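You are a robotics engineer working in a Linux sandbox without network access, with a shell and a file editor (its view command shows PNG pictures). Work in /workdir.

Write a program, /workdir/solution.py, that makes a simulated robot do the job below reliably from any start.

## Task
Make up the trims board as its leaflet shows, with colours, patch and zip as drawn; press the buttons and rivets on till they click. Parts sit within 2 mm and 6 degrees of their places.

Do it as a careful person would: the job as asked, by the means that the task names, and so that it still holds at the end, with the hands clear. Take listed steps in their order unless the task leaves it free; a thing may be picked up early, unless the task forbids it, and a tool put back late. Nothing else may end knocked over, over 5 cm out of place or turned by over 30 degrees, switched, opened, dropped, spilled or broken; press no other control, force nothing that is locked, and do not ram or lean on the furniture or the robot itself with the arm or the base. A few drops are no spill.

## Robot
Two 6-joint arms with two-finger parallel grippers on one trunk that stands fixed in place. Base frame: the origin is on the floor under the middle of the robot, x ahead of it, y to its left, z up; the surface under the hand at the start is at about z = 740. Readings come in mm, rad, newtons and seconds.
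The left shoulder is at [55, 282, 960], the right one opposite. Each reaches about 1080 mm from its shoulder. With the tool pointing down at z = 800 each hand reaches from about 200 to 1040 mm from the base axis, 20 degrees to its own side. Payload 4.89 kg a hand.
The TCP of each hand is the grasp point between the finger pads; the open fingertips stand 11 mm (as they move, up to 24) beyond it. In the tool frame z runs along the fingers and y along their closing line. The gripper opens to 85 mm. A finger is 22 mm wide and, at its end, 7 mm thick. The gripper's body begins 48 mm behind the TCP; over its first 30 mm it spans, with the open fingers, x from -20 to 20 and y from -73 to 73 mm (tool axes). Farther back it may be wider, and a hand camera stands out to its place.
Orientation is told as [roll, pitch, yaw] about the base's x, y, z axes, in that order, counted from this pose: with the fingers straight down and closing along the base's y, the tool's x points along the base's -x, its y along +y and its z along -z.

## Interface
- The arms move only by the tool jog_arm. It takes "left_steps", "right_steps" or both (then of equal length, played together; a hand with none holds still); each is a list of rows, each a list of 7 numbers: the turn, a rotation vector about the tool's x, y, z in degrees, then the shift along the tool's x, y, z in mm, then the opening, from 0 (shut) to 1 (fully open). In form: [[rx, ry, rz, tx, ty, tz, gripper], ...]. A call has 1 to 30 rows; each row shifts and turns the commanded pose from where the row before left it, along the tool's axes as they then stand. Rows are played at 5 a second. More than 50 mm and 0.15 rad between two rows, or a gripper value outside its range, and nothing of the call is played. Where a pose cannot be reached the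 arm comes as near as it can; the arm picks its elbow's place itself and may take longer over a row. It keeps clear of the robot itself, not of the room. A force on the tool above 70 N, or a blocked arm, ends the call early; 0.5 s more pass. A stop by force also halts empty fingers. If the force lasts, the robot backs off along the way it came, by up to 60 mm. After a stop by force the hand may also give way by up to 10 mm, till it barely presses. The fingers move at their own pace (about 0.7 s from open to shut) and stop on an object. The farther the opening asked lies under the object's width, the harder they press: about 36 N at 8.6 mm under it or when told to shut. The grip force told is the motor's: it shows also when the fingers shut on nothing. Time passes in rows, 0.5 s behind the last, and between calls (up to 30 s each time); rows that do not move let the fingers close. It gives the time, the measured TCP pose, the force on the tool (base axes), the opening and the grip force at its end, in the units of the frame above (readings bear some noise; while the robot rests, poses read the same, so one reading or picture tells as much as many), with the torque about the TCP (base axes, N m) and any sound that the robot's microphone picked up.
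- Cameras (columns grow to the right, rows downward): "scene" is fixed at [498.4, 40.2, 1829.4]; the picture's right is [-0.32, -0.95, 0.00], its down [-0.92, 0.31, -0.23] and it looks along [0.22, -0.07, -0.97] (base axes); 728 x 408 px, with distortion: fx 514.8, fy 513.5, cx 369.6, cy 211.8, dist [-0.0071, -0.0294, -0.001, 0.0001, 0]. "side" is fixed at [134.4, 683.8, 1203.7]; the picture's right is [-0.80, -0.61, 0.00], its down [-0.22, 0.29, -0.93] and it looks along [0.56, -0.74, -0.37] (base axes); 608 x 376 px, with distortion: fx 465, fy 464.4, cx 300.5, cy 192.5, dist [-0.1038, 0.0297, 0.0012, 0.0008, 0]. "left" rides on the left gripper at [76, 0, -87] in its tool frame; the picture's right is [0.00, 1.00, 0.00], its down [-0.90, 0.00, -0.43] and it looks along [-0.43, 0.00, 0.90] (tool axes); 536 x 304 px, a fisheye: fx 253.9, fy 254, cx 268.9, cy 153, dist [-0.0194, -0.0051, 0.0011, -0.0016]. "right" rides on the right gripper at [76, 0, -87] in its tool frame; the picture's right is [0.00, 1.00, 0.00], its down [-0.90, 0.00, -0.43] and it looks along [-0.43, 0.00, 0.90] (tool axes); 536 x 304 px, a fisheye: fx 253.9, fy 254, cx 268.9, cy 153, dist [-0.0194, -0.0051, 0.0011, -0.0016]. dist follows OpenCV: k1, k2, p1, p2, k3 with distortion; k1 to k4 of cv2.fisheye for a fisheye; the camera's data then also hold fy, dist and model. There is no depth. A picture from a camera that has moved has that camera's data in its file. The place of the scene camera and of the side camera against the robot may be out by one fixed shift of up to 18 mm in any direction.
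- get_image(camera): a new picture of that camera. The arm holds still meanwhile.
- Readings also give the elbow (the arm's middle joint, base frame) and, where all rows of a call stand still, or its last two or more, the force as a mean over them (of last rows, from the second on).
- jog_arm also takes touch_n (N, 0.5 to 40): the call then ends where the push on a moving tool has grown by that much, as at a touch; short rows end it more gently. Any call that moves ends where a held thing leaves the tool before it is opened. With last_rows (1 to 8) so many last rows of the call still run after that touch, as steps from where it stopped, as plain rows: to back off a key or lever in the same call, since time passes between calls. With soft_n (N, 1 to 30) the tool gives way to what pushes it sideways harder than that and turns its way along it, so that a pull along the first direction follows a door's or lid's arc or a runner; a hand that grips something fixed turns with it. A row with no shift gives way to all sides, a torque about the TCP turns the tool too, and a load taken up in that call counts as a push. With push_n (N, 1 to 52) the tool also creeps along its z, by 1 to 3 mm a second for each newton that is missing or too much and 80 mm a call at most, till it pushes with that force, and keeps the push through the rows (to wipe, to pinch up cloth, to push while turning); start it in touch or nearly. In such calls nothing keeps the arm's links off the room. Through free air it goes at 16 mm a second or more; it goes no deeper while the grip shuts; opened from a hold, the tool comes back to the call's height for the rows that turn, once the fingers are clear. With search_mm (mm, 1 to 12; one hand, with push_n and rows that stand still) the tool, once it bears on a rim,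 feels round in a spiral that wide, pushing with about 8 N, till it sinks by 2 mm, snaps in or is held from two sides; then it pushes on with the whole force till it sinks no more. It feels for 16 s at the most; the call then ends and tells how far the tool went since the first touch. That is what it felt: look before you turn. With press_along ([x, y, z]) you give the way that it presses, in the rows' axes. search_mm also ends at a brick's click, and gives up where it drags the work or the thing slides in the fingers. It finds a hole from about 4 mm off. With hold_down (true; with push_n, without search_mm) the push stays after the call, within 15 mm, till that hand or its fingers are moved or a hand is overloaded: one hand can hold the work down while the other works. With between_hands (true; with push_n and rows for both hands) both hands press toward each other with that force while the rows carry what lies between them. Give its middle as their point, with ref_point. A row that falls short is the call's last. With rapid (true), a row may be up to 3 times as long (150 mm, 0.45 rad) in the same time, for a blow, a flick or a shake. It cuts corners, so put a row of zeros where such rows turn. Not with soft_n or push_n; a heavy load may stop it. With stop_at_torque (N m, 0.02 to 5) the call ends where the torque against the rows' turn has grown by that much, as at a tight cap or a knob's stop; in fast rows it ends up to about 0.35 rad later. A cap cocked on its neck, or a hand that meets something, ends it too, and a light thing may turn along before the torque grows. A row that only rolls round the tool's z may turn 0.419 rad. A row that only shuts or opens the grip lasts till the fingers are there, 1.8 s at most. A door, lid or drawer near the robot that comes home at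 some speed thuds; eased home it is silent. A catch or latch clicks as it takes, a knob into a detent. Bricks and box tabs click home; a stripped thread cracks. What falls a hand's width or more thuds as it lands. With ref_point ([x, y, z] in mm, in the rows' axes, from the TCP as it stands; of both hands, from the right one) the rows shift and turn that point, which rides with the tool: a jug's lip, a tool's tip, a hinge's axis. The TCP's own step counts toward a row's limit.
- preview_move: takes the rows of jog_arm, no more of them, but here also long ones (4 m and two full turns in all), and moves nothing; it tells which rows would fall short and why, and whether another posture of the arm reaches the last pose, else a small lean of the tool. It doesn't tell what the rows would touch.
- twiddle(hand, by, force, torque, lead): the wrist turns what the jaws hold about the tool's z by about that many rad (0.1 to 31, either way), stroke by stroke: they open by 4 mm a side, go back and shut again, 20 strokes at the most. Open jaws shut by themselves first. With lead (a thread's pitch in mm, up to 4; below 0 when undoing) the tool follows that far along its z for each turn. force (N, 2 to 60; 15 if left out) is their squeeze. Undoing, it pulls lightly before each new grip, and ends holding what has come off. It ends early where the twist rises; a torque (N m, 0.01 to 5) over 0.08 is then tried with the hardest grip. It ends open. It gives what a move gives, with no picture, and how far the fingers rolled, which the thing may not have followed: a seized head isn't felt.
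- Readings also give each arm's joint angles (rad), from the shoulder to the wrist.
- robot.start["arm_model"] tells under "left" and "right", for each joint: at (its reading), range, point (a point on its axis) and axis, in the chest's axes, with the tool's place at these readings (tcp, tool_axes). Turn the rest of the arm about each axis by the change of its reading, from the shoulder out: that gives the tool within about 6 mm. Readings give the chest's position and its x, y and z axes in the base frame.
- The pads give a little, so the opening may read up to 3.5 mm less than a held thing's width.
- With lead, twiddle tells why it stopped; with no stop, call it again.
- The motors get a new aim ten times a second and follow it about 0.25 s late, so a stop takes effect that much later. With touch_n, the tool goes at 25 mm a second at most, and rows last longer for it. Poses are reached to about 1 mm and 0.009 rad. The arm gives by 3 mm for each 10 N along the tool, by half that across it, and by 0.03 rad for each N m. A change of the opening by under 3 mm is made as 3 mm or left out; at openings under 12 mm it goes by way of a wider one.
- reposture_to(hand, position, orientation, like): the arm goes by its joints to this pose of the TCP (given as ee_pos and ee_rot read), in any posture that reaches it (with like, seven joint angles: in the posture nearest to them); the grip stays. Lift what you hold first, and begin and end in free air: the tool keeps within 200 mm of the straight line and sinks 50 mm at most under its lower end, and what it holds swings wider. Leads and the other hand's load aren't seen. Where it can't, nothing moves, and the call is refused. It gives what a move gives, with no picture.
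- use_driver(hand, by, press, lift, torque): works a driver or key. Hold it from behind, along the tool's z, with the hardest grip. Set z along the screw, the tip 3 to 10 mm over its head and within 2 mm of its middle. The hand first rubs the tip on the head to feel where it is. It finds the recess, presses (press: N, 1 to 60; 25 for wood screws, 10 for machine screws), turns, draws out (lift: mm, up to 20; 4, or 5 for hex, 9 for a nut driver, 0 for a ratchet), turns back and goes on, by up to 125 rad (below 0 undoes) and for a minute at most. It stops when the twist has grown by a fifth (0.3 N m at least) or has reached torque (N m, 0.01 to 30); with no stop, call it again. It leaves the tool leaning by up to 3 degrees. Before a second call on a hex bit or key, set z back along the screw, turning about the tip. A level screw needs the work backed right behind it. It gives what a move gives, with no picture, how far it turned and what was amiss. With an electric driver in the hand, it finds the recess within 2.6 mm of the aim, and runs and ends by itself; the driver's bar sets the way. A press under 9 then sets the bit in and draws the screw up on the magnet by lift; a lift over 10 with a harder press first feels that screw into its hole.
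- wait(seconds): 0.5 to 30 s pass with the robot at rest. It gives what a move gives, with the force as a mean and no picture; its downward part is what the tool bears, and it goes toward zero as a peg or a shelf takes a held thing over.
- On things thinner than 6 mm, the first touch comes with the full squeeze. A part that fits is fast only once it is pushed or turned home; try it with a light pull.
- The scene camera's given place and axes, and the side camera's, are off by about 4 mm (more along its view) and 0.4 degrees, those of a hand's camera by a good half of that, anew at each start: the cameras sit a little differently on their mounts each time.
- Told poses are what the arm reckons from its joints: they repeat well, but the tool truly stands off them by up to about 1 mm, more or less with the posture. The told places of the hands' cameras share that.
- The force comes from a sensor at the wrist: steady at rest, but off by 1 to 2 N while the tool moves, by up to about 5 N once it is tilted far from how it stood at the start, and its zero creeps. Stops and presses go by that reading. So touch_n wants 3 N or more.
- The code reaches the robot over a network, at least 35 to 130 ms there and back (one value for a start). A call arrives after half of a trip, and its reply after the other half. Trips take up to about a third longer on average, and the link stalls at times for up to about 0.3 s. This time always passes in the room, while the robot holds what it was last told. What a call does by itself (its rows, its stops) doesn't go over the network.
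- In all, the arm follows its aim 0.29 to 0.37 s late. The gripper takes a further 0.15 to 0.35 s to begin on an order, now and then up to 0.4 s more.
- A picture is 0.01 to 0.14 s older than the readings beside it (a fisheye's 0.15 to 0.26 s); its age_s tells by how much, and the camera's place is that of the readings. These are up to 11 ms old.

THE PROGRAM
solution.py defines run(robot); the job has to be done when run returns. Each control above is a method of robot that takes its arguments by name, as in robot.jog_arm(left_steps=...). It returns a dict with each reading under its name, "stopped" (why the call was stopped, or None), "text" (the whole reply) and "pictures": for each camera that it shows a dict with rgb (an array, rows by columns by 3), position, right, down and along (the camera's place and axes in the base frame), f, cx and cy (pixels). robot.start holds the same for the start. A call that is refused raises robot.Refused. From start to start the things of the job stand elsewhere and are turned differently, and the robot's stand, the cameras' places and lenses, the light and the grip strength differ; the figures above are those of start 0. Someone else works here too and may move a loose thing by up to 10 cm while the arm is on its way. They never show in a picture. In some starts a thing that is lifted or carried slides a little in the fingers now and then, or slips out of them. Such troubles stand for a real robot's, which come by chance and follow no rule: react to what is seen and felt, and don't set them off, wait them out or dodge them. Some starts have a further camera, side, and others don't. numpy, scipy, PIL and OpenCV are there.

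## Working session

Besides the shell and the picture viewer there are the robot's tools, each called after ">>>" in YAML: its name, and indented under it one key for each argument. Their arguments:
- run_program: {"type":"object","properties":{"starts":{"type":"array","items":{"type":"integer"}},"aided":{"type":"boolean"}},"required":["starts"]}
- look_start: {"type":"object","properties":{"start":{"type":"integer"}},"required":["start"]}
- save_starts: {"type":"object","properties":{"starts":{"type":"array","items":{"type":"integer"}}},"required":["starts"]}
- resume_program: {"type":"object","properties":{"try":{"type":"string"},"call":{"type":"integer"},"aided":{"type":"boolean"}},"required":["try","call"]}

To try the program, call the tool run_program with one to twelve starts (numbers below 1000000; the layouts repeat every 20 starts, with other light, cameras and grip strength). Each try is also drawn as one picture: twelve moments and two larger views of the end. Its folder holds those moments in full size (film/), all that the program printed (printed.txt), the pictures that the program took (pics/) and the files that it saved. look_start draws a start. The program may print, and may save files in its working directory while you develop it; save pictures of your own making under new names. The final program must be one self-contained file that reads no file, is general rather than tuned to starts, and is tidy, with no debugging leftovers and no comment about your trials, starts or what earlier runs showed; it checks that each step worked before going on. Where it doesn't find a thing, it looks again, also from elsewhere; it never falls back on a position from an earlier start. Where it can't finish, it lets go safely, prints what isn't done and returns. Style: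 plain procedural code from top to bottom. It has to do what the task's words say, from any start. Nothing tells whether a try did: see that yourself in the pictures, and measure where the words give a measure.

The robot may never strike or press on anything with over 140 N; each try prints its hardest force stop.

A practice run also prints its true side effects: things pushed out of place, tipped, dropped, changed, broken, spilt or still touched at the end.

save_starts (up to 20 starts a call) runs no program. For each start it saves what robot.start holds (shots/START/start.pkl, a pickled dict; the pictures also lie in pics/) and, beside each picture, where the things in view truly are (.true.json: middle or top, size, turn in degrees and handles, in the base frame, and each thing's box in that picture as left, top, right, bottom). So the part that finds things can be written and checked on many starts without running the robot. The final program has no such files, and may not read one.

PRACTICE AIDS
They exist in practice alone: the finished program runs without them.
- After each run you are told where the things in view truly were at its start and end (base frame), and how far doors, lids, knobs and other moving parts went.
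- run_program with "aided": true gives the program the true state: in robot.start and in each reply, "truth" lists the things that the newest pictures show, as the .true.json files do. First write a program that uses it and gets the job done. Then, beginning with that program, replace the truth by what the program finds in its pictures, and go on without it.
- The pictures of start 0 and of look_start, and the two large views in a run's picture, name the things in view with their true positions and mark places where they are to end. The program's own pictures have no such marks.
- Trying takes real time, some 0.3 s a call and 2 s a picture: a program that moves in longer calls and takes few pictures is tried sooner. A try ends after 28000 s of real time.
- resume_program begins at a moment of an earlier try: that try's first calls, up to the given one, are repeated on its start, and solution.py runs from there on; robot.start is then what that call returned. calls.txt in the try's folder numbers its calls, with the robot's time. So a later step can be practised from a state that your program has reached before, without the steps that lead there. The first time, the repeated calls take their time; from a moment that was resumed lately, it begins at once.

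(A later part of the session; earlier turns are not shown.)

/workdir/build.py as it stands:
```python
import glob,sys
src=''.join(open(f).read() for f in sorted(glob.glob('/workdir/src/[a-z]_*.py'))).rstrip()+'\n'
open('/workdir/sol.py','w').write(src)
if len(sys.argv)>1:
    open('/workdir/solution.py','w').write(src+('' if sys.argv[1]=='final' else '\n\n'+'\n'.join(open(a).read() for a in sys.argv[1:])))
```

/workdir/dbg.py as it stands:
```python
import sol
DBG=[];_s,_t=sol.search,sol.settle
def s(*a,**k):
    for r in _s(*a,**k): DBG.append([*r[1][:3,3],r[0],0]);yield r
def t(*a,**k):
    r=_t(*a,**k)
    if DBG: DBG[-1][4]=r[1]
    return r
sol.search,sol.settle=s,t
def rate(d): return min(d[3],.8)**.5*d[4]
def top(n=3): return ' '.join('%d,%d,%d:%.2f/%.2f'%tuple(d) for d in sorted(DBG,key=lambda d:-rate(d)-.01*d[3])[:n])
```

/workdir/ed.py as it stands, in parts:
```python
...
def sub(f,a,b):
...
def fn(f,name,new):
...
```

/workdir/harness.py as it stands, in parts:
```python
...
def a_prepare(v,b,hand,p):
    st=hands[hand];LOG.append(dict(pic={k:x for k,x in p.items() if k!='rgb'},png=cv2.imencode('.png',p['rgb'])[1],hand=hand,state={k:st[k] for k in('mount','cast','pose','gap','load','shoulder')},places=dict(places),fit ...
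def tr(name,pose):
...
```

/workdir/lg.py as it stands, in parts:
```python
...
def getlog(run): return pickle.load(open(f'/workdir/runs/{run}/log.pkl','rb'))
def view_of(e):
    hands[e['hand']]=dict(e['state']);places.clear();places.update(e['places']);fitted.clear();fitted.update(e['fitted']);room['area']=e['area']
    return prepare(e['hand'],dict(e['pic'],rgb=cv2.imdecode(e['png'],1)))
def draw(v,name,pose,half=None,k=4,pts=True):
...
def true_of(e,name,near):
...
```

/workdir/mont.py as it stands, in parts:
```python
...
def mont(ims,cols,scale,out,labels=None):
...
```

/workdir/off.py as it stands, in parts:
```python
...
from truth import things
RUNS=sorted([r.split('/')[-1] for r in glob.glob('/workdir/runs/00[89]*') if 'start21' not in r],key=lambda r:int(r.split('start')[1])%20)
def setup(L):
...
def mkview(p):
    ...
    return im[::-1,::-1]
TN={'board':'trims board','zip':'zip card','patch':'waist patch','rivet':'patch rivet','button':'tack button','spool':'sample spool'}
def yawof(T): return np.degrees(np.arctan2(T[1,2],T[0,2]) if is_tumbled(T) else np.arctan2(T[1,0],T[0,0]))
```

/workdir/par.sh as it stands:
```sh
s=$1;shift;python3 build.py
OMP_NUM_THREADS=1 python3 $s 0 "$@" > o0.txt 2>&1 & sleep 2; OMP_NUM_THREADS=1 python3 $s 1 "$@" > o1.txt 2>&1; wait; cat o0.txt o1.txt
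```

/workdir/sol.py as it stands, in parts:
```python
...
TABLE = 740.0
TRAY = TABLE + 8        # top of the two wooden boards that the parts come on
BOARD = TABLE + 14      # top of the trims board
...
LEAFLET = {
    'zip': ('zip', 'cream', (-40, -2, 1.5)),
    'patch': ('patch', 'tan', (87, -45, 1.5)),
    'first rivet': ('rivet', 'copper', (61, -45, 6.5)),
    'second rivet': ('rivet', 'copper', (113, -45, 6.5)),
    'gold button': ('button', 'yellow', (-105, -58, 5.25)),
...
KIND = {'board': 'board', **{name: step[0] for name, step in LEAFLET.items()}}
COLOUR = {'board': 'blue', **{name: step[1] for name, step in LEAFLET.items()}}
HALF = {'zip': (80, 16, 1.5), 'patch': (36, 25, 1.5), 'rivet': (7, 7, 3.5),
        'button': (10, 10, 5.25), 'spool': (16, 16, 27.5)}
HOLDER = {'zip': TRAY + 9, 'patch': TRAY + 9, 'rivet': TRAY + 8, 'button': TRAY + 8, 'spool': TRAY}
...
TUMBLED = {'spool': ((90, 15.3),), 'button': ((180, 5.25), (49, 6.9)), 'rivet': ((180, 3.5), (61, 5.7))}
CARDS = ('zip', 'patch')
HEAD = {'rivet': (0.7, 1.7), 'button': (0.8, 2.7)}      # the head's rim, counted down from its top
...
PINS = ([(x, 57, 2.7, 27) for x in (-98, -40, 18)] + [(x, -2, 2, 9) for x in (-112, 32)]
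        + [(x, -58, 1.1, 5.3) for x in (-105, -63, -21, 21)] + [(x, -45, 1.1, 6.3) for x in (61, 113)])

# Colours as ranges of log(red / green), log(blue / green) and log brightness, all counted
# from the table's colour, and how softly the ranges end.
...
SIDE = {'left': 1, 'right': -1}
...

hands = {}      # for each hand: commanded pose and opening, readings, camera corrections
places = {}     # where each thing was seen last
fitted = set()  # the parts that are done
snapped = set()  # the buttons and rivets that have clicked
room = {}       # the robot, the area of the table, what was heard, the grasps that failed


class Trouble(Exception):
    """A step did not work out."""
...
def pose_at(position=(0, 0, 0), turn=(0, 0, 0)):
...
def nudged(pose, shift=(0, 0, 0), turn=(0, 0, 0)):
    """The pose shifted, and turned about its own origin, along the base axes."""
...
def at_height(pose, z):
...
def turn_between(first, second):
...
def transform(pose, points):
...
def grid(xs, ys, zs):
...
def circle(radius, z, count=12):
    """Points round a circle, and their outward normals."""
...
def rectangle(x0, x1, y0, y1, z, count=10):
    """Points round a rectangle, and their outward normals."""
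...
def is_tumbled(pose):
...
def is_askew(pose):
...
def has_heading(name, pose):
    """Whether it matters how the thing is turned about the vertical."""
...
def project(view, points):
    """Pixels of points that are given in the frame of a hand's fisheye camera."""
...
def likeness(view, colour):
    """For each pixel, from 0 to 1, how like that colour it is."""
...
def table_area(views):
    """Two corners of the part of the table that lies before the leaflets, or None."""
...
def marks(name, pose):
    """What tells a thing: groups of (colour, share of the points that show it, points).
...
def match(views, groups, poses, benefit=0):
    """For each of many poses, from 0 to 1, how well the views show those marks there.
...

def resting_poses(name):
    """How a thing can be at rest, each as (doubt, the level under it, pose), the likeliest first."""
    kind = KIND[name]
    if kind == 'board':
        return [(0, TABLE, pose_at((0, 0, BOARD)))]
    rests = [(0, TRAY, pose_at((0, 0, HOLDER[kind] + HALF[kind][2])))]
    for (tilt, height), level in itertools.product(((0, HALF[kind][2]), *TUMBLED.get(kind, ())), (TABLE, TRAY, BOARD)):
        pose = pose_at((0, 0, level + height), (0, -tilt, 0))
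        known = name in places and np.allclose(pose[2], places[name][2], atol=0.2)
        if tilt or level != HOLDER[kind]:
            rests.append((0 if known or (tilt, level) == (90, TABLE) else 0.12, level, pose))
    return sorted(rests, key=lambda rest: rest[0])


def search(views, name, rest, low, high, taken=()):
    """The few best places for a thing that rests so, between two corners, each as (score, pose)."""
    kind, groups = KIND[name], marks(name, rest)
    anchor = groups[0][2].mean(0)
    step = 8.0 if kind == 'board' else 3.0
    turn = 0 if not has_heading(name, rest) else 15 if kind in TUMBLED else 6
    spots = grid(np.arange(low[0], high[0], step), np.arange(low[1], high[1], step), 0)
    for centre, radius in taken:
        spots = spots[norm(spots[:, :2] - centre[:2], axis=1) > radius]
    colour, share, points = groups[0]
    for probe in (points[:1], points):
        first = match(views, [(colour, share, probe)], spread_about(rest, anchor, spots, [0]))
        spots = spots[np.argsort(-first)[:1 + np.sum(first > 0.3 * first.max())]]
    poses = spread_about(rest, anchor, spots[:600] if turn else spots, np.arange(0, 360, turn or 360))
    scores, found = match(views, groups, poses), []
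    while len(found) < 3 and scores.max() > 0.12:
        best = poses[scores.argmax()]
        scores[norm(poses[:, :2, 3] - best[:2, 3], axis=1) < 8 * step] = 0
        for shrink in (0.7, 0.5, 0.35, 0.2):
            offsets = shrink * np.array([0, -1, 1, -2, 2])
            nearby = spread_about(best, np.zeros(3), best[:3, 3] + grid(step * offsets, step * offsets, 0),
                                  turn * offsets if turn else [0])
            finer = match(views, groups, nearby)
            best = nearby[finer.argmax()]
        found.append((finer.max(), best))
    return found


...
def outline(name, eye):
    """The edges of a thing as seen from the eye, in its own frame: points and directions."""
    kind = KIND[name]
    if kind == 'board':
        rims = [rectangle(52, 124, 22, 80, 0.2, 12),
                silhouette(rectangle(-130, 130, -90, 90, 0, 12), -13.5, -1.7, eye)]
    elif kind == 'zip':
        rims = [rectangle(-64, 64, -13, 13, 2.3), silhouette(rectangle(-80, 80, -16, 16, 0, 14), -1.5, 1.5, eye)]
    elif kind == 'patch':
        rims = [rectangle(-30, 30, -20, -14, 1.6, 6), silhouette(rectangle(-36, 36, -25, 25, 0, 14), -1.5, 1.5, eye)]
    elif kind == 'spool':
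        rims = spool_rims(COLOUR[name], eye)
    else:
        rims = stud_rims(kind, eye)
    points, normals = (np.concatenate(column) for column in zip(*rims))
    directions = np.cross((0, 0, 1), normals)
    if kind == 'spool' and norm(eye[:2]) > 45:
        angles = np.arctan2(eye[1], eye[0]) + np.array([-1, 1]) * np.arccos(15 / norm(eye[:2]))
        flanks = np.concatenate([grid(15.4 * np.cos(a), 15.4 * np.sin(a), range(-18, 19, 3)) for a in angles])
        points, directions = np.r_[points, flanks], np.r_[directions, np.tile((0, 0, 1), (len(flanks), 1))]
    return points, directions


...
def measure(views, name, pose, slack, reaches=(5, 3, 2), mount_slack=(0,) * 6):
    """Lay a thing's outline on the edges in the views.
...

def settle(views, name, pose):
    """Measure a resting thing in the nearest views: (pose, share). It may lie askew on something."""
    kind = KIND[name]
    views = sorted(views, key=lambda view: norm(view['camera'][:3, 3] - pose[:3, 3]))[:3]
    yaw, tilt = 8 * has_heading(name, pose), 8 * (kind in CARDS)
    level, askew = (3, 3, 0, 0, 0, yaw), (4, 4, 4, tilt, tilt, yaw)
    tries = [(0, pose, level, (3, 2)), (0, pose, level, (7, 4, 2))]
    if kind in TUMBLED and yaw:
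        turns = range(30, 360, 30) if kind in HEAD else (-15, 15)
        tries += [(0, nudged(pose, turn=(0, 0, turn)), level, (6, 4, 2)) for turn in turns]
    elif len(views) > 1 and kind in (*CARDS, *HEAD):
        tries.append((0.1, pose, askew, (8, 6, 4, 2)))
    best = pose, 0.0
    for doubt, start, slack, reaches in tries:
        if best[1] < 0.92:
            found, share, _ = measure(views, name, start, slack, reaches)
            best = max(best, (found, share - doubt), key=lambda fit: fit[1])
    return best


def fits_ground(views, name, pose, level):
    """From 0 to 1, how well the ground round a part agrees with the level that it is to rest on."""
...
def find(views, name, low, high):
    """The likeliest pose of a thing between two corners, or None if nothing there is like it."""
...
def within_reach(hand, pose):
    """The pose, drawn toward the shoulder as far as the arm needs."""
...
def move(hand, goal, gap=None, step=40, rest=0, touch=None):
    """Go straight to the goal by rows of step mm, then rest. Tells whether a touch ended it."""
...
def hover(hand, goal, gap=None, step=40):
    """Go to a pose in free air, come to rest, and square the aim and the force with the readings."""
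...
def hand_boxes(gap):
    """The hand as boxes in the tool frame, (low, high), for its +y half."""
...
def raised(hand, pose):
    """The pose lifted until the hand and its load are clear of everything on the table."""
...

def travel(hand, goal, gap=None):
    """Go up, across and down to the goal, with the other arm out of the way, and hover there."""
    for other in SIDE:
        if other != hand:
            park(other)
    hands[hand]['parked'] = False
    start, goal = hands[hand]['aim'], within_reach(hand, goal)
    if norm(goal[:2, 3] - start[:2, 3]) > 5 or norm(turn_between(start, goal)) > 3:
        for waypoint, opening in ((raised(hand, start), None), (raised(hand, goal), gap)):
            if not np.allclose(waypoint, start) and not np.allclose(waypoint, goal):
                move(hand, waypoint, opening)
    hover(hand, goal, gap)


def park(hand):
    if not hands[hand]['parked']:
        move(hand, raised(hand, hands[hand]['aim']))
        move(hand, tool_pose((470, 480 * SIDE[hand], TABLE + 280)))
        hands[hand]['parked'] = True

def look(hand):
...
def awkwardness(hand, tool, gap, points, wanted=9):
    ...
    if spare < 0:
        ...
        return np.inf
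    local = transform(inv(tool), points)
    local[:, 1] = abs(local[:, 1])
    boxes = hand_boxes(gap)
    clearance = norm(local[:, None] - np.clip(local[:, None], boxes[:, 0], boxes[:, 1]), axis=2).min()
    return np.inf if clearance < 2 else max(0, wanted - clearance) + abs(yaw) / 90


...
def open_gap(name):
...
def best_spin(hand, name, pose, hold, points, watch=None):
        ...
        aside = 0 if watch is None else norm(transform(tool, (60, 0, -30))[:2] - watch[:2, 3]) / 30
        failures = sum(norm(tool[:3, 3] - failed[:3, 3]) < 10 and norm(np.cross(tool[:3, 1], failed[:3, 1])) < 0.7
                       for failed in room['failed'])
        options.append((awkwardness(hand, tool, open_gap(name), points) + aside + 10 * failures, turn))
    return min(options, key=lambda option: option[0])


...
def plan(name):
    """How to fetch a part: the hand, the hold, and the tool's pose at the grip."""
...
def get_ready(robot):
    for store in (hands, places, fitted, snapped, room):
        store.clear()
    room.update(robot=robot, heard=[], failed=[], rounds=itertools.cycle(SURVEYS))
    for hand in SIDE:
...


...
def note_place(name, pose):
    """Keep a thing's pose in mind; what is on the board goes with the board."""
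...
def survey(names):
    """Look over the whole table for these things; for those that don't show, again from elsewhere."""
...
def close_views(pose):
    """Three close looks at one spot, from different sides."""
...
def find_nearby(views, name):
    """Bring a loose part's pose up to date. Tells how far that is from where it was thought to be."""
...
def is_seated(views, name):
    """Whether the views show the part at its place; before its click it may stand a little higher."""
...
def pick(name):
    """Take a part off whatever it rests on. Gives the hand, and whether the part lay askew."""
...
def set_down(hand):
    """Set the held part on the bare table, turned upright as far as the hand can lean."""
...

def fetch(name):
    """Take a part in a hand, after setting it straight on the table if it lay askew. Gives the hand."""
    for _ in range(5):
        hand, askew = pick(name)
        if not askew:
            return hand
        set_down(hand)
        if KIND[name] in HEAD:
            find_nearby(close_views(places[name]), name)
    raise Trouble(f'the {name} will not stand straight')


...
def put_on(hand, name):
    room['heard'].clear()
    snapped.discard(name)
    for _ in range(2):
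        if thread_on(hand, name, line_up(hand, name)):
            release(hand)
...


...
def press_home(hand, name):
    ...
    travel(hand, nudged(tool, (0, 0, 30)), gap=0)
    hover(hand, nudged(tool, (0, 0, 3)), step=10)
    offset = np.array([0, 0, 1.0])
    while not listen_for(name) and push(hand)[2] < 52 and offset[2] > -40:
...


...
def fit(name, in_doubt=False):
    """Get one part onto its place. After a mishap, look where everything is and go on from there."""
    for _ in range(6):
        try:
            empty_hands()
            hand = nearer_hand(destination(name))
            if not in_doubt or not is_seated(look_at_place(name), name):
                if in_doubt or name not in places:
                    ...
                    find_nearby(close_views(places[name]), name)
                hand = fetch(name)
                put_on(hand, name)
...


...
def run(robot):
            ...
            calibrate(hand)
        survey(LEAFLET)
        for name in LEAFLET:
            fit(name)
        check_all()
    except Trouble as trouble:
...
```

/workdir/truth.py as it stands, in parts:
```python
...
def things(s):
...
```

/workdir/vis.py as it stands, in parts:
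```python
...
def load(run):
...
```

View /workdir/v/a.png

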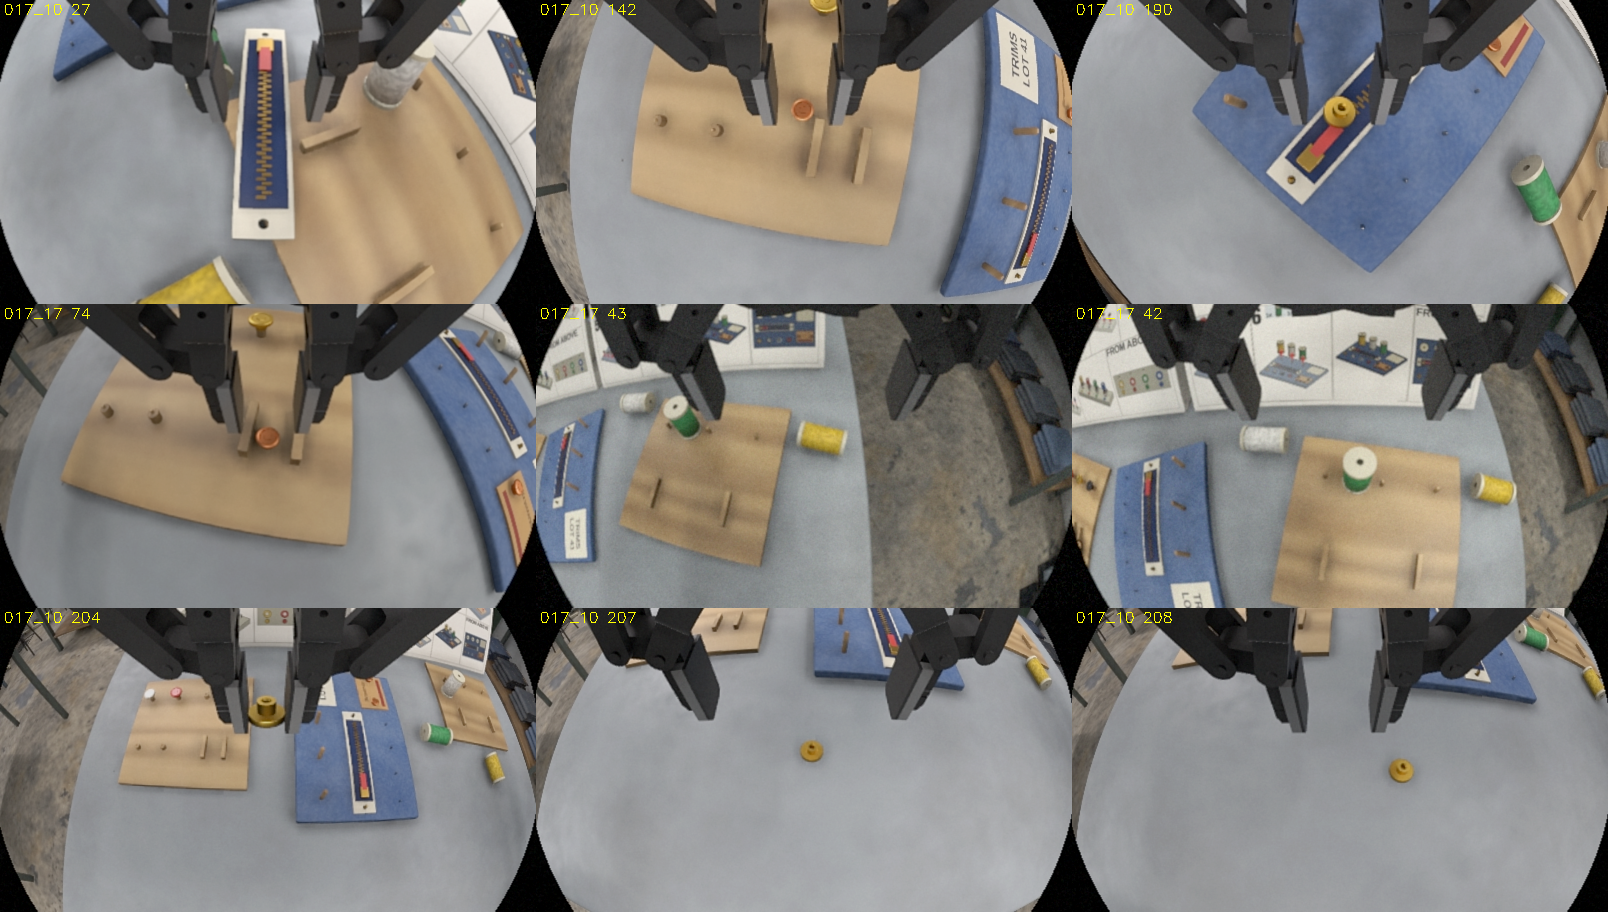

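```bash
cd /workdir && rm -f v/a.png; cat > t.py <<'E'
from lg import *
from dbg import DBG,top,rate
L=getlog('017_start17');V=[view_of(e) for e in L[40:44]];n='white spool'
places.update({k:v for k,v in L[44]['places'].items() if k!=n})
P=find(V,n,*room['area']);print(P[:3,3],top(6))
T=pose_at((949,-112,755.3),(0,0,86))@pose_at(turn=(0,-90,0))
print(np.array([match(V,[g],T[None])[0] for g in marks(n,T)]));T2,sh=settle(V,n,T);print(T2[:3,3],sh)
print(np.array([match(V,[g],P[None])[0] for g in marks(n,P)]))
ims=[draw(v,n,T2,40,4) for v in V]+[draw(v,n,P,40,4) for v in V]
def ortho(e,name,z,x0,x1,y0,y1,k=2):
    v=view_of(e);P=L[14]['places'][name];P=at_height(P,0)
    xs,ys=np.arange(x0,x1,1/k),np.arange(y0,y1,1/k)
    px=project(v,transform(inv(v['camera'])@P,grid(xs,ys,z))).reshape(len(xs),len(ys),2).astype(np.float32)
    im=cv2.remap(v['rgb'],px[...,0],px[...,1],cv2.INTER_CUBIC)
    for x in range(-200,200,20):
        for y in range(-200,200,20): cv2.circle(im,(int((y-y0)*k),int((x-x0)*k)),2 if x==y==0 else 1,(0,0,255) if x%100==0 or y%100==0 else (0,255,0),-1)
    return im
a=np.vstack([np.hstack(ims[:4]),np.hstack(ims[4:])])
b=np.hstack([ortho(L[42],'zip',748,-140,140,-50,150),ortho(L[42],'zip',757,-140,140,-50,150),ortho(L[41],'patch',748,-190,90,-60,140),ortho(L[73],'patch',757,-190,90,-60,140)])
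W=max(a.shape[1],b.shape[1]);pad=lambda i:np.pad(i,((0,0),(0,W-i.shape[1]),(0,0)))
cv2.imwrite('v/a.png',np.vstack([pad(a),pad(b)])[...,::-1])
from truth import things
print([(t['name'],t['size']) for t in things(17) if 'board' in t['name']])
E
python3 t.py
```

```text
[1017.76   62.99  755.3 ] 1008,56,755:0.75/0.77 948,-109,755:0.89/0.61 942,-111,763:0.93/0.55 1003,-373,763:0.61/0.56 996,-62,763:0.57/0.30 1005,-7,755:0.63/0.20
[1.   1.   0.82 1.  ]
[ 947.67 -112.44  755.3 ] 0.6217948717948718
[1.   1.   0.15 0.66]
[('button board', [200.0, 200.0, 19.0]), ('spool board', [200.0, 200.0, 20.0]), ('trims board', [260.0, 180.0, 42.0])]
```

View /workdir/v/a.png

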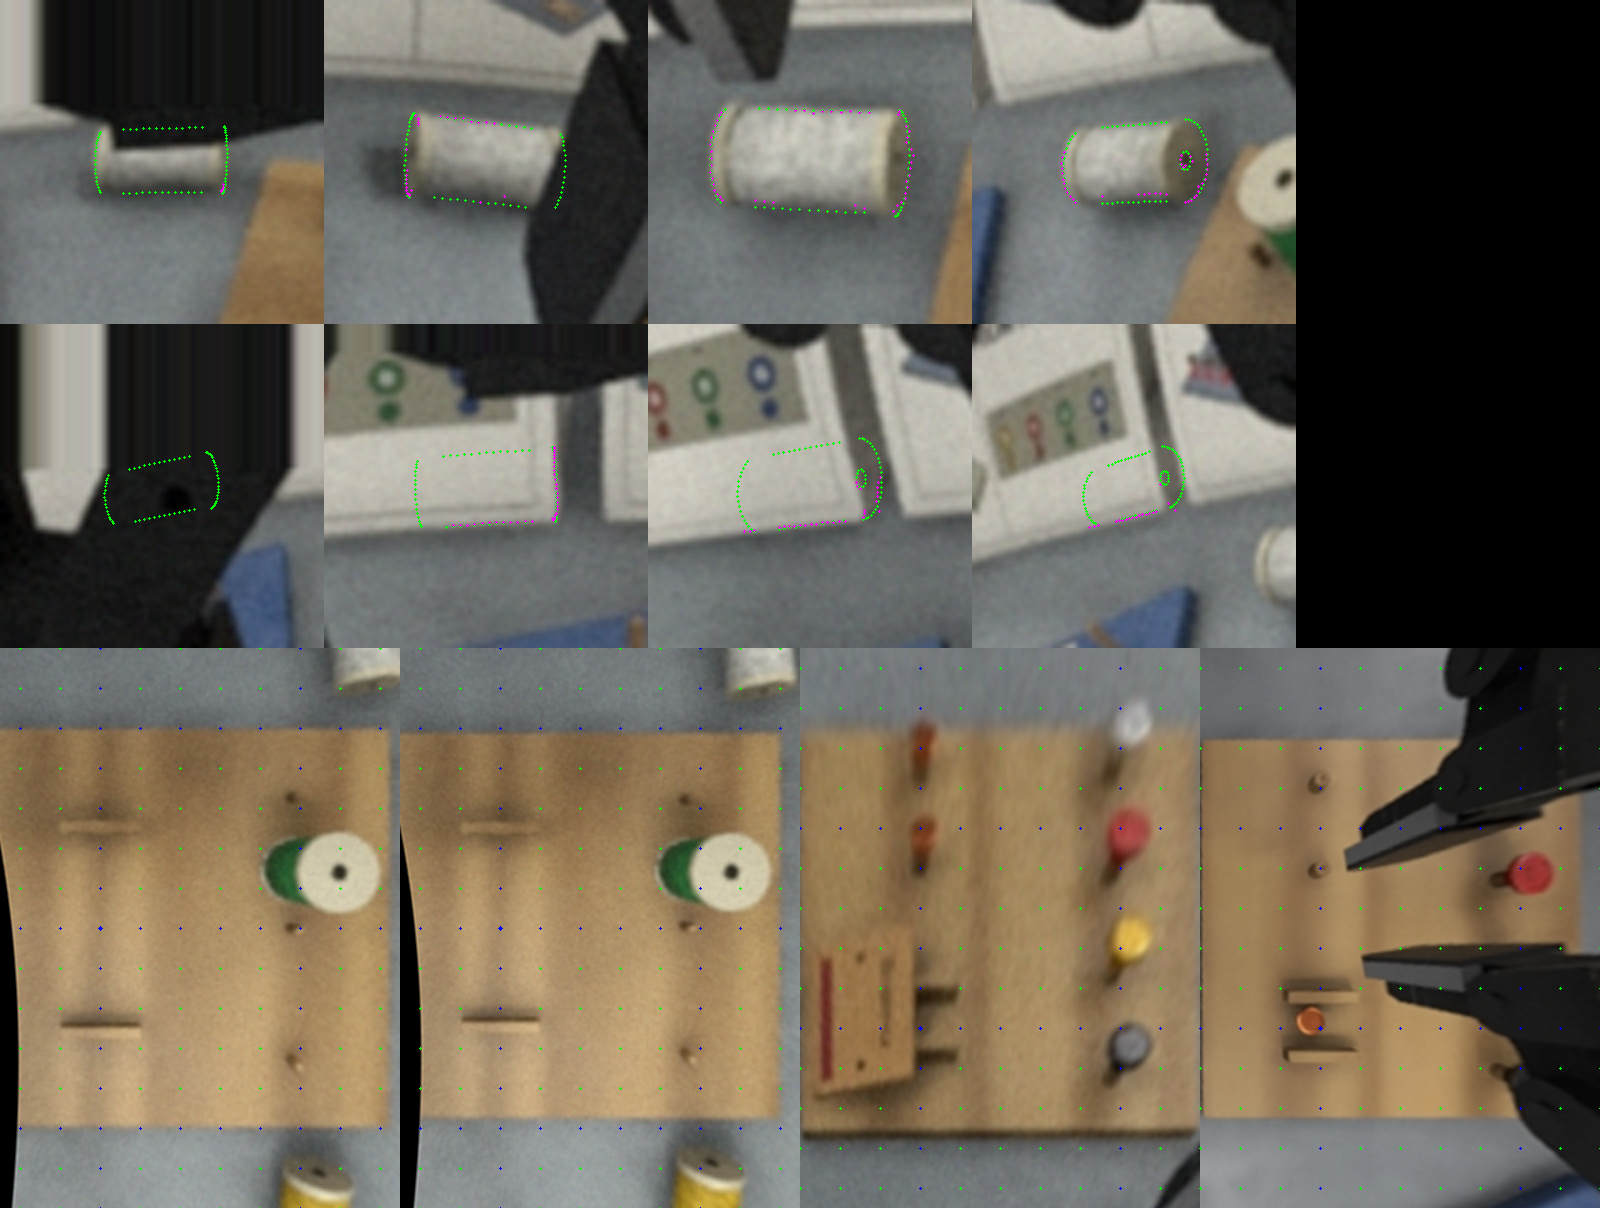

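```bash
cd /workdir && cat > t.py <<'E'
from lg import *
import collections
R=collections.defaultdict(list)
for r in sorted(glob.glob('runs/01[3467]*')):
    r=r[5:];L=getlog(r)
    for i,e in enumerate(L):
        n=e['name']
        if not n or KIND[n] not in HEAD: continue
        if e.get('target'): t=true_of(e,n,np.array(e['target']['centre']))
        elif 'approach' in e['stack'] and n in e['places']:
            t=true_of(e,n,e['places'][n][:3,3])
            if t is None or norm(t['centre'][:2]-e['places'][n][:2,3])>9: continue
        else: continue
        if t is None or 20<t['tilt']<160: continue
        v=view_of(e);up=t['tilt']<90;top=HALF[KIND[n]][2]
        P,sh,_=measure([v],n,pose_at(t['centre'],(0,0 if up else 180,0)),(2,2,0,0,0,0))
        if sh<.5: continue
        F=nudged(P,(0,0,2*top-3),(0,180,0)) if up else P
        h=match([v],[('hole',1,circle(.7,-top,4)[0])],F[None])[0]
        d=norm(v['camera'][:3,3]-P[:3,3])
        R[COLOUR[n],up,d<185].append(h)
for k in sorted(R): print(k,len(R[k]),np.percentile(R[k],(0,10,50,90,100)))
E
python3 t.py
```

```text
('black', False, np.False_) 3 [1. 1. 1. 1. 1.]
('black', False, np.True_) 3 [1. 1. 1. 1. 1.]
('black', True, np.False_) 15 [0.02 0.3  1.   1.   1.  ]
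('black', True, np.True_) 15 [0.02 0.05 0.15 0.28 0.58]
('copper', False, np.False_) 3 [0.99 0.99 1.   1.   1.  ]
('copper', False, np.True_) 3 [1. 1. 1. 1. 1.]
('copper', True, np.False_) 52 [0.   0.01 0.53 0.75 1.  ]
('copper', True, np.True_) 55 [0.   0.   0.41 0.64 1.  ]
('red', False, np.False_) 6 [0.99 0.99 1.   1.   1.  ]
('red', False, np.True_) 6 [0.96 0.98 1.   1.   1.  ]
('red', True, np.False_) 12 [0.04 0.17 0.31 0.37 0.4 ]
('red', True, np.True_) 12 [0.01 0.02 0.08 0.11 0.17]
('silver', False, np.False_) 6 [0.45 0.47 0.66 0.97 1.  ]
('silver', False, np.True_) 29 [0.   0.   0.02 0.69 1.  ]
('silver', True, np.False_) 16 [0.   0.   0.18 0.32 0.5 ]
('silver', True, np.True_) 16 [0.   0.   0.05 0.16 0.27]
('yellow', False, np.False_) 11 [0.41 0.59 0.98 1.   1.  ]
('yellow', False, np.True_) 15 [0.06 0.22 0.96 1.   1.  ]
('yellow', True, np.False_) 14 [0.   0.07 0.42 0.57 0.65]
('yellow', True, np.True_) 14 [0.05 0.05 0.09 0.17 0.34]
```

```bash
cd /workdir && python3 - <<'E'
from ed import *
sub(A,'''# Colours as ranges''','''# The two wooden boards, each in the frame of the card that comes on it: its middle, its rails
# (x, half length) and its posts (x, y).
TRAYS = {'zip': ((0, 45), ((-50, 20), (50, 20)), ((-65, 95), (0, 95), (65, 95))),
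         'patch': ((-50, 40), ((-15, 17), (15, 17)), ((-80, 0), (-125, 0), (25, 95), (-25, 95), (-75, 95), (-125, 95)))}

# Colours as ranges''')
sub(A,'''hands = {}      # for each hand: commanded pose and opening, readings, camera corrections
places = {}     # where each thing was seen last
fitted = set()  # the parts that are done
snapped = set()  # the buttons and rivets that have clicked
room = {}       # the robot, the area of the table, what was heard, the grasps that failed
''','''hands = {}          # for each hand: commanded pose and opening, readings, camera corrections
places = {}         # where each thing was seen last
fitted = set()      # the parts that are done
snapped = set()     # the buttons and rivets that have clicked
perched = set()     # those that were felt to stand too high on their tacks
room = {}           # the robot, the table's area, the trays, what was heard, the grasps that failed
''')
fn(B,'resting_poses','''
def resting_poses(name):
    """How a thing can be at rest, each as (the level under it, pose), the likeliest first."""
    kind = KIND[name]
    if kind == 'board':
        return [(TABLE, pose_at((0, 0, BOARD)))]
    rests = [(TRAY, pose_at((0, 0, HOLDER[kind] + HALF[kind][2])))]
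    rests += [(level, pose_at((0, 0, level + height), (0, -tilt, 0)))
              for tilt, height in ((0, HALF[kind][2]), *TUMBLED.get(kind, ()))
              for level in (TABLE, TRAY, BOARD) if tilt or level != HOLDER[kind]]
    return sorted(rests, key=lambda rest: oddness(name, rest[1]))


def oddness(name, pose):
    """How much better than at a usual place a thing has to show at this pose to be believed."""
    kind = KIND[name]
    if kind == 'board':
        return 0
    if kind == 'spool':
        return 0.08 * (pose[2, 3] > (TABLE + 19 if is_tumbled(pose) else TRAY + 30))
    if is_tumbled(pose):
        return 0.18 if has_heading(name, pose) else 0.12
    return 0.08 * (is_askew(pose) or abs(pose[2, 3] - HOLDER[kind] - HALF[kind][2]) > 1.5)
''')
fn(B,'settle','''
def settle(views, name, pose):
    """Measure a resting thing in the nearest views: (pose, share). It may lie propped on something."""
    kind = KIND[name]
    views = sorted(views, key=lambda view: norm(view['camera'][:3, 3] - pose[:3, 3]))[:3]
    yaw, tilt = 8 * has_heading(name, pose), 8 * (kind in CARDS)
    level, propped = (3, 3, 0, 0, 0, yaw), (4, 4, 4, tilt, tilt, yaw)
    tries = [(0, pose, level, (3, 2)), (0, pose, level, (7, 4, 2))]
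    if kind in TUMBLED and yaw:
        turns = range(30, 360, 30) if kind in HEAD else (-15, 15)
        tries += [(0, nudged(pose, turn=(0, 0, turn)), level, (6, 4, 2)) for turn in turns]
    elif len(views) > 1 and kind in (*CARDS, *HEAD):
        tries.append((0.1, pose, propped, (8, 6, 4, 2)))
    best = pose, 0.0
    for doubt, start, slack, reaches in tries:
        if best[1] < 0.92:
            found, share, _ = measure(views, name, start, slack, reaches)
            if share - doubt > best[1] and (kind in CARDS or found[2, 3] > pose[2, 3] - 2):
                best = found, share - doubt
    return best
''')
fn(B,'find','''
def taken_spots(name):
    """Where a round part is not looked for, as something else is there: (middle, radius) each."""
    spots = [(pose[:3, 3], HALF[KIND[other]][0] + 4) for other, pose in places.items()
             if other != name and KIND[other] in TUMBLED]
    if COLOUR[name] == 'silver':
        spots += [(middle, 18) for middle in transform(places['board'], grid((66, 88, 110), (38, 64), 0))]
    if COLOUR[name] == 'white' and 'zip' in places:
        spots += [(middle, 20) for middle in transform(places['zip'], grid((-64, 64), 0, 0))]
    return spots if KIND[name] in TUMBLED else []


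def rate(views, name, pose, benefit=0):
    """Measure a thing near a pose: (how well it shows there, up to about 0.9; its pose)."""
    pose, share = settle(views, name, pose)
    score = match(views, marks(name, pose), pose[None], benefit)[0]
    return min(score, 0.8) ** 0.5 * share, pose


def find(views, name, low, high):
    """The likeliest pose of a thing between two corners, or None if nothing there is like it."""
    last, best_rating, best = places.get(name), 0.3, None
    if last is not None:
        rating, pose = rate(views, name, last, benefit=0.8)
        if rating > best_rating:
            best_rating, best = rating - oddness(name, pose), pose
        else:
            last = None
    for level, rest in resting_poses(name):
        if best_rating < 0.76 - oddness(name, rest) / 2:
            for score, pose in search(views, name, rest, low, high, taken_spots(name)):
                ground = fits_ground(views, name, pose, level)
                if score * ground > 0.2:
                    rating, pose = rate(views, name, pose)
                    elsewhere = last is not None and norm(pose[:2, 3] - last[:2, 3]) > 20
                    rating = rating * ground ** 0.5 - oddness(name, pose) - 0.2 * elsewhere
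                    if rating > best_rating:
                        best_rating, best = rating, pose
    return best
''')
sub(B,'''        flanks = np.concatenate([grid(15.4 * np.cos(a), 15.4 * np.sin(a), range(-18, 19, 3)) for a in angles])
''','''        radius = 14.6 if COLOUR[name] == 'white' else 15.4
        flanks = np.concatenate([grid(radius * np.cos(a), radius * np.sin(a), range(-18, 19, 3)) for a in angles])
''')
sub(B,"def search(views, name, rest, low, high, taken=()):","def search(views, name, rest, low, high, taken):")
fn(C,'travel','''
def travel(hand, goal, gap=None):
    """Go up, across and gently down to the goal, with the other arm out of the way, and hover there."""
    for other in SIDE:
        if other != hand:
            park(other)
    state = hands[hand]
    state['parked'] = False
    goal = within_reach(hand, goal)
    over = raised(hand, goal)
    if norm(goal[:2, 3] - state['aim'][:2, 3]) > 5 or norm(turn_between(state['aim'], goal)) > 3:
        for waypoint, opening in ((raised(hand, state['aim']), None), (over, gap)):
            if not np.allclose(waypoint, state['aim']) and not np.allclose(waypoint, goal):
                move(hand, waypoint, opening)
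    if goal[2, 3] < min(over[2, 3], state['aim'][2, 3]) - 15 and move(hand, goal, gap, step=5, touch=8):
        move(hand, nudged(state['aim'], (0, 0, 20)), step=5)
        raise Trouble(f'something is in the way of the {hand} hand')
    hover(hand, goal, gap)
''')
fn(C,'obstacles','''
def tray_points(card, pose):
    """Points on the rim, the rails and the posts of the wooden board that a card lies on at this pose."""
    (x, y), rails, posts = TRAYS[card]
    points = [rectangle(x - half, x + half, y - half, y + half, -3, 24)[0] for half in (100, 94)]
    points += [grid((x - 2.5, x + 2.5), np.linspace(-half, half, 9), (4, 9)) for x, half in rails]
    points += [circle(3, z, 4)[0] + (x, y, 0) for x, y in posts for z in (5, 11)]
    return transform(at_height(pose, TRAY), np.concatenate(points))


def obstacles(but):
    """Points on the trays, on the pins of the board and on all parts but one."""
    points = [transform(places['board'], grid(x, y, np.arange(height, 0, -6))) for x, y, _, height in PINS]
    for name, pose in places.items():
        if name not in (but, 'board'):
            x, y, z = HALF[KIND[name]]
            rings = [circle(x, level, 16) if x == y else rectangle(-x, x, -y, y, level, 12)
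                     for level in np.linspace(z, -z, 2 + int(z / 5))]
            points += [transform(pose, ring[0]) for ring in rings]
    return np.concatenate(points + room['trays'])
''')
sub(C,'''    local = transform(inv(tool), points)
    local[:, 1] = abs(local[:, 1])
    boxes = hand_boxes(gap)
    clearance = norm(local[:, None] - np.clip(local[:, None], boxes[:, 0], boxes[:, 1]), axis=2).min()
    return np.inf if clearance < 2 else max(0, wanted - clearance) + abs(yaw) / 90
''','''    local = transform(inv(tool), points[norm(points - tool[:3, 3], axis=1) < 180])
    local[:, 1] = abs(local[:, 1])
    boxes = hand_boxes(gap)
    beyond = np.maximum(boxes[:, 0] - local[:, None], local[:, None] - boxes[:, 1])
    clearance = (norm(np.maximum(beyond, 0), axis=2) + np.minimum(beyond.max(2), 0)).min(initial=wanted)
    return np.inf if clearance < -1.5 else wanted - clearance + 10 * max(0, 2 - clearance) + abs(yaw) / 90
''')
sub(C,'''        failures = sum(norm(tool[:3, 3] - failed[:3, 3]) < 10 and norm(np.cross(tool[:3, 1], failed[:3, 1])) < 0.7
                       for failed in room['failed'])
''','''        failures = sum(np.exp(-(norm(tool[:3, 3] - failed[:3, 3]) / 15) ** 2) * (tool[:3, 1] @ failed[:3, 1]) ** 4
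                       for failed in room['failed'])
''')
sub(D,"(hands, places, fitted, snapped, room)","(hands, places, fitted, snapped, perched, room)")
sub(D,"heard=[], failed=[],","trays=[], heard=[], failed=[],")
fn(D,'approach','''
def side_view(name):
    """A look at a part from beside and above where the hand is to take it."""
    hand, _, tool = plan(name)
    inward = tool[:2, 1] * np.sign(tool[:3, 1] @ (hands[hand]['shoulder'] - tool[:3, 3]))
    travel(hand, nudged(tool, (*50 * inward, 90 if KIND[name] == 'spool' else 75)), open_gap(name))
    return look(hand)


def hover_over(name):
    hand, hold, tool = plan(name)
    travel(hand, nudged(tool, (0, 0, 40 if KIND[name] == 'spool' else 25)), open_gap(name))
    return hand, hold, tool


def approach(name):
    """Bring a hand over a part, measuring it on the way: (hand, hold, the tool's pose to grip)."""
    for _ in range(4):
        views = close_views(places[name]) if oddness(name, places[name]) else [side_view(name)]
        if find_nearby(views, name) > 25:
            continue
        seen = places[name]
        views.append(look(hover_over(name)[0]))
        if find_nearby(views[-1:], name) < 15:
            note_place(name, seen)
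            find_nearby(views, name)
            return hover_over(name)
    raise Trouble(f'the {name} does not keep still')
''')
fn(D,'fetch','''
def fetch(name):
    """Take a part in a hand, after setting it straight on the table if it lay askew. Gives the hand."""
    for _ in range(5):
        hand, askew = pick(name)
        if not askew:
            return hand
        set_down(hand)
    raise Trouble(f'the {name} will not stand straight')
''')
sub(D,'''                    find_nearby(close_views(places[name]), name)
                hand = fetch''','''                hand = fetch''')
sub(D,'''    hover(hand, nudged(tool, (0, 0, 3)), step=10)
''','''    if move(hand, nudged(tool, (0, 0, 3)), step=4, touch=5):
        move(hand, nudged(tool, (0, 0, 30)), step=8)
        perched.add(name)
        raise Trouble(f'the {name} stands too high')
    hover(hand, hands[hand]['aim'])
''')
sub(D,'''    snapped.discard(name)
    for _ in range(2):''','''    snapped.discard(name)
    perched.discard(name)
    for _ in range(2):''')
sub(D,"if not in_doubt or not is_seated(","if not in_doubt or name in perched or not is_seated(")
sub(D,'''        survey(LEAFLET)
''','''        survey(LEAFLET)
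        room['trays'] = [tray_points(card, places[card]) for card in CARDS
                         if card in places and not oddness(card, places[card])]
''')
sub(D,"    for _ in range(6):\n        try:","    for _ in range(8):\n        try:")
E
cat > dbg.py <<'E'
import sol
DBG=[];_r=sol.rate;_t=sol.settle;S=[0]
def t(*a,**k):
    r=_t(*a,**k);S[0]=r[1];return r
def r(v,n,*a,**k):
    x=_r(v,n,*a,**k);DBG.append([*x[1][:3,3],x[1][2,2],x[0],S[0]]);return x
sol.rate,sol.settle=r,t
def rate(d): return d[4]
def top(n=3): return ' '.join('%d,%d,%d,%.1f:%.2f/%.2f'%tuple(d) for d in sorted(DBG,key=lambda d:-rate(d))[:n])
E
sed -i "s/room\['area'\]=e\['area'\]/room.update(area=e['area'],trays=e.get('trays') or [],failed=[])/" lg.py; sed -i "s/area=room.get('area')/area=room.get('area'),trays=room.get('trays')/" harness.py
time bash par.sh t7.py '00[89]*' '01*'; bash par.sh t9.py | grep -E "!!|NONE|yaw|silver"
```

```text
009_start32 yellow spool 10 [921.0, -430.0, 755.0] 916,-427,763,0.0:0.80/0.90 919,-442,755,0.0:0.27/0.36 905,-422,755,0.0:0.11/0.26 6s
010_start5 gold button 1 [913.0, 212.0, 761.0] 916,209,753,1.0:0.50/0.61 912,211,761,1.0:0.48/0.61 913,210,759,1.0:0.42/0.52 3s
012_start17 white spool 18 [949.0, -112.0, 755.0] 940,-111,763,0.0:0.37/0.50 946,-130,755,0.0:0.30/0.47 986,217,775,1.0:0.13/0.20 16s
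015_start17 white spool NONE 1015,63,755,0.0:0.25/0.58 985,216,775,1.0:0.15/0.23 639,492,763,0.0:0.15/0.34
016_start17 white spool NONE 946,-111,763,0.0:0.27/0.49 1017,64,755,0.0:0.20/0.58 1005,-181,775,1.0:0.15/0.28
008_start25 yellow spool 1 [862.0, -345.0, 775.0] 863,-347,767,1.0:0.54/0.83 862,-346,775,1.0:0.47/0.91 4s
009_start31 patch 1 [646.0, 287.0, 758.0] 646,285,755,1.0:0.52/0.98 645,285,758,1.0:0.52/0.98 645,285,757,1.0:0.48/0.90 2s
009_start37 white spool NONE 1013,360,775,1.0:0.32/0.49 952,-92,755,0.0:0.19/0.30 757,486,775,1.0:0.13/0.18
015_start13 white spool NONE 814,412,775,1.0:0.33/0.46 817,255,775,1.0:0.15/0.41 800,412,767,1.0:0.14/0.31
_start6 second rivet [-34.8  -6.3   0.5] tilt 0/180 806,149,757,1.0:0.70/1.00 841,155,757,-1.0:0.54/0.96 806,149,761,-1.0:0.53/0.77 !! 
_start6 silver button [-0.1 -0.2  0.2] tilt 0/0 766,225,745,1.0:0.86/0.96  
_start6 black button [ 1.5  0.6 -1.8] tilt 0/23 842,193,745,1.0:0.67/0.90 842,193,753,-1.0:0.47/0.63 842,193,752,-1.0:0.45/0.61 !! 
_start8 silver button [-0.5  0.   0.2] tilt 0/0 826,86,753,1.0:0.84/0.94  
_start1 red button [-0.5 -0.3 -0.1] tilt 49/49 559,266,746,0.7:0.83/0.93  yaw 8/-92
_start7 first rivet [ 0.  -0.7  1.5] tilt 0/11 781,64,751,1.0:0.64/0.78 782,64,753,0.5:0.47/0.76 782,64,751,-1.0:0.42/0.51 !! 
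_start7 silver button [ 0.4 -0.1  0.2] tilt 180/180 743,47,745,-1.0:0.69/0.77  
_start9 silver button [-0.3  0.4  0.8] tilt 180/180 713,94,762,-1.0:0.73/0.81  
_start5 second rivet [ 0.3 -0.4 -0.3] tilt 61/61 561,308,745,0.5:0.63/0.71  yaw -17/-89
_start5 red button [-0.3  0.2 -0.1] tilt 49/49 559,268,746,0.7:0.71/0.79  yaw 6/-92
real	4m40.529s
user	9m8.576s
sys	0m1.420s
```

```bash
cd /workdir && cat > sv.py <<'E'
from lg import *
from truth import things
import off
CAL=pickle.load(open('cal.pkl','rb'))
def survey_views(r):
    if r<'010':
        L=off.load(r);off.setup(L)
        for h in SIDE: hands[h]['mount']=CAL[r,h]
        V=[off.mkview(p) for p in L if p['tag'] in('survey','mid')];room['area']=table_area(V);places.clear();places['board']=CAL[r,'left','B']
    else:
        L=getlog(r);V=[view_of(e) for e in [e for e in L if 'survey' in e['stack']][:4]]
    return V
E
cat > t11.py <<'E'
from sv import *
# collect the lying spools of all surveys
out=[]
for r in sorted(glob.glob('runs/00[89]*')+glob.glob('runs/01*')):
    r=r[5:];T=[t for t in things(int(r.split('start')[1])%20) if t['name']=='sample spool' and t['centre'][2]<765]
    if not T or 'start21' in r: continue
    V=survey_views(r)
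    for t in T:
        c=np.array(t['centre']);n=max([k for k in LEAFLET if 'spool' in k],key=lambda n:match(V,[(COLOUR[n],1,circle(5,0)[0])],pose_at(c)[None])[0])
        P=pose_at((*c[:2],c[2]+.3),(0,0,t['yaw']+90))@pose_at(turn=(0,-90,0));out.append((r,n,P))
pickle.dump(out,open('lying.pkl','wb'));print(len(out),[(r[2:].replace('_start','/'),n[0],int(P[2,3])) for r,n,P in out])
E
python3 t11.py; cat > t12.py <<'E'
from sv import *
ims=[];lab=[]
for r,n,P in pickle.load(open('lying.pkl','rb')):
    if n[0]!='w': continue
    V=survey_views(r);Q,sh=settle(V,n,P);c=P[:2,3]
    S=search(V,n,pose_at((0,0,755.3),(0,-90,0)),c-80,c+80,[])
    print(r,np.array([match(V,[g],P[None])[0] for g in marks(n,P)]),'%.2f'%sh,(Q-P)[:2,3],[('%.2f'%s,(q-P)[:2,3].round(),int(np.degrees(np.arccos(abs(q[:3,2]@P[:3,2]))))) for s,q in S[:1]])
    V=sorted(V,key=lambda v:norm(v['camera'][:3,3]-P[:3,3]))[:3]
    for v in V: ims.append(draw(v,n,Q,36,3));lab.append(r)
    v=dict(V[0]);v['rgb']=(np.dstack([likeness(v,'white'),likeness(v,'white')*v['clear'],likeness(v,'ground')])*255).astype(np.uint8);ims.append(draw(v,n,Q,36,3,False));lab.append('')
mont(ims,8,1,'v/a.png',lab)
E
rm -f v/a.png; python3 t12.py
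```

```text
46 [('8/20', 'g', 755), ('8/23', 'y', 755), ('8/27', 'g', 755), ('8/27', 'y', 755), ('8/29', 'y', 755), ('9/30', 'y', 755), ('9/30', 'g', 755), ('9/31', 'y', 755), ('9/31', 'w', 755), ('9/32', 'y', 755), ('9/33', 'w', 755), ('9/34', 'w', 755), ('9/34', 'g', 755), ('9/35', 'g', 755), ('9/35', 'w', 755), ('9/36', 'y', 755), ('9/37', 'y', 755), ('9/37', 'w', 755), ('9/38', 'y', 755), ('9/38', 'w', 755), ('9/39', 'w', 755), ('9/39', 'y', 755), ('0/0', 'g', 755), ('1/0', 'g', 755), ('1/3', 'y', 755), ('2/0', 'g', 755), ('2/17', 'y', 755), ('2/17', 'w', 755), ('2/3', 'y', 755), ('3/7', 'g', 755), ('3/7', 'y', 755), ('3/9', 'y', 755), ('5/10', 'y', 755), ('5/10', 'g', 755), ('5/13', 'w', 755), ('5/17', 'y', 755), ('5/17', 'w', 755), ('6/10', 'y', 755), ('6/10', 'g', 755), ('6/13', 'w', 755), ('6/17', 'y', 755), ('6/17', 'w', 755), ('7/10', 'y', 755), ('7/10', 'g', 755), ('7/17', 'y', 755), ('7/17', 'w', 755)]
009_start31 [0.984 0.991 0.882 1.   ] 0.91 [-1.077 -0.985] [('0.89', array([-1.,  1.]), 1)]
009_start33 [0.999 0.914 0.935 0.804] 0.91 [-0.735  0.425] [('0.87', array([2., 3.]), 2)]
009_start34 [0.998 0.994 0.861 0.93 ] 0.86 [-0.119  0.044] [('0.96', array([ 2., -2.]), 4)]
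009_start35 [1.   1.   0.86 1.  ] 0.96 [-0.303  0.221] [('0.90', array([-1.,  4.]), 3)]
009_start37 [0.981 0.967 0.557 1.   ] 0.66 [ 0.75  -0.338] [('0.69', array([-4., 23.]), 64)]
009_start38 [0.991 0.968 0.861 1.   ] 0.83 [ 0.524 -0.698] [('0.84', array([0., 1.]), 0)]
009_start39 [0.994 0.999 0.928 1.   ] 0.75 [ 0.621 -0.129] [('0.94', array([1., 1.]), 3)]
012_start17 [1.    0.996 0.637 1.   ] 0.80 [-0.327 -0.293] [('0.72', array([-4., -2.]), 3)]
015_start13 [1.    1.    0.712 1.   ] 0.70 [0.975 0.485] [('0.79', array([1., 2.]), 0)]
015_start17 [1.    0.998 0.598 1.   ] 0.81 [-1.034 -0.501] [('0.74', array([-4., -2.]), 5)]
016_start13 [1.    1.    0.728 1.   ] 0.76 [0.015 0.08 ] [('0.80', array([-0.,  4.]), 0)]
016_start17 [1.    0.996 0.623 1.   ] 0.80 [-1.046 -0.619] [('0.74', array([-3., -2.]), 5)]
017_start17 [1.    0.996 0.62  1.   ] 0.79 [-0.601 -0.728] [('0.75', array([-4., -2.]), 2)]
```

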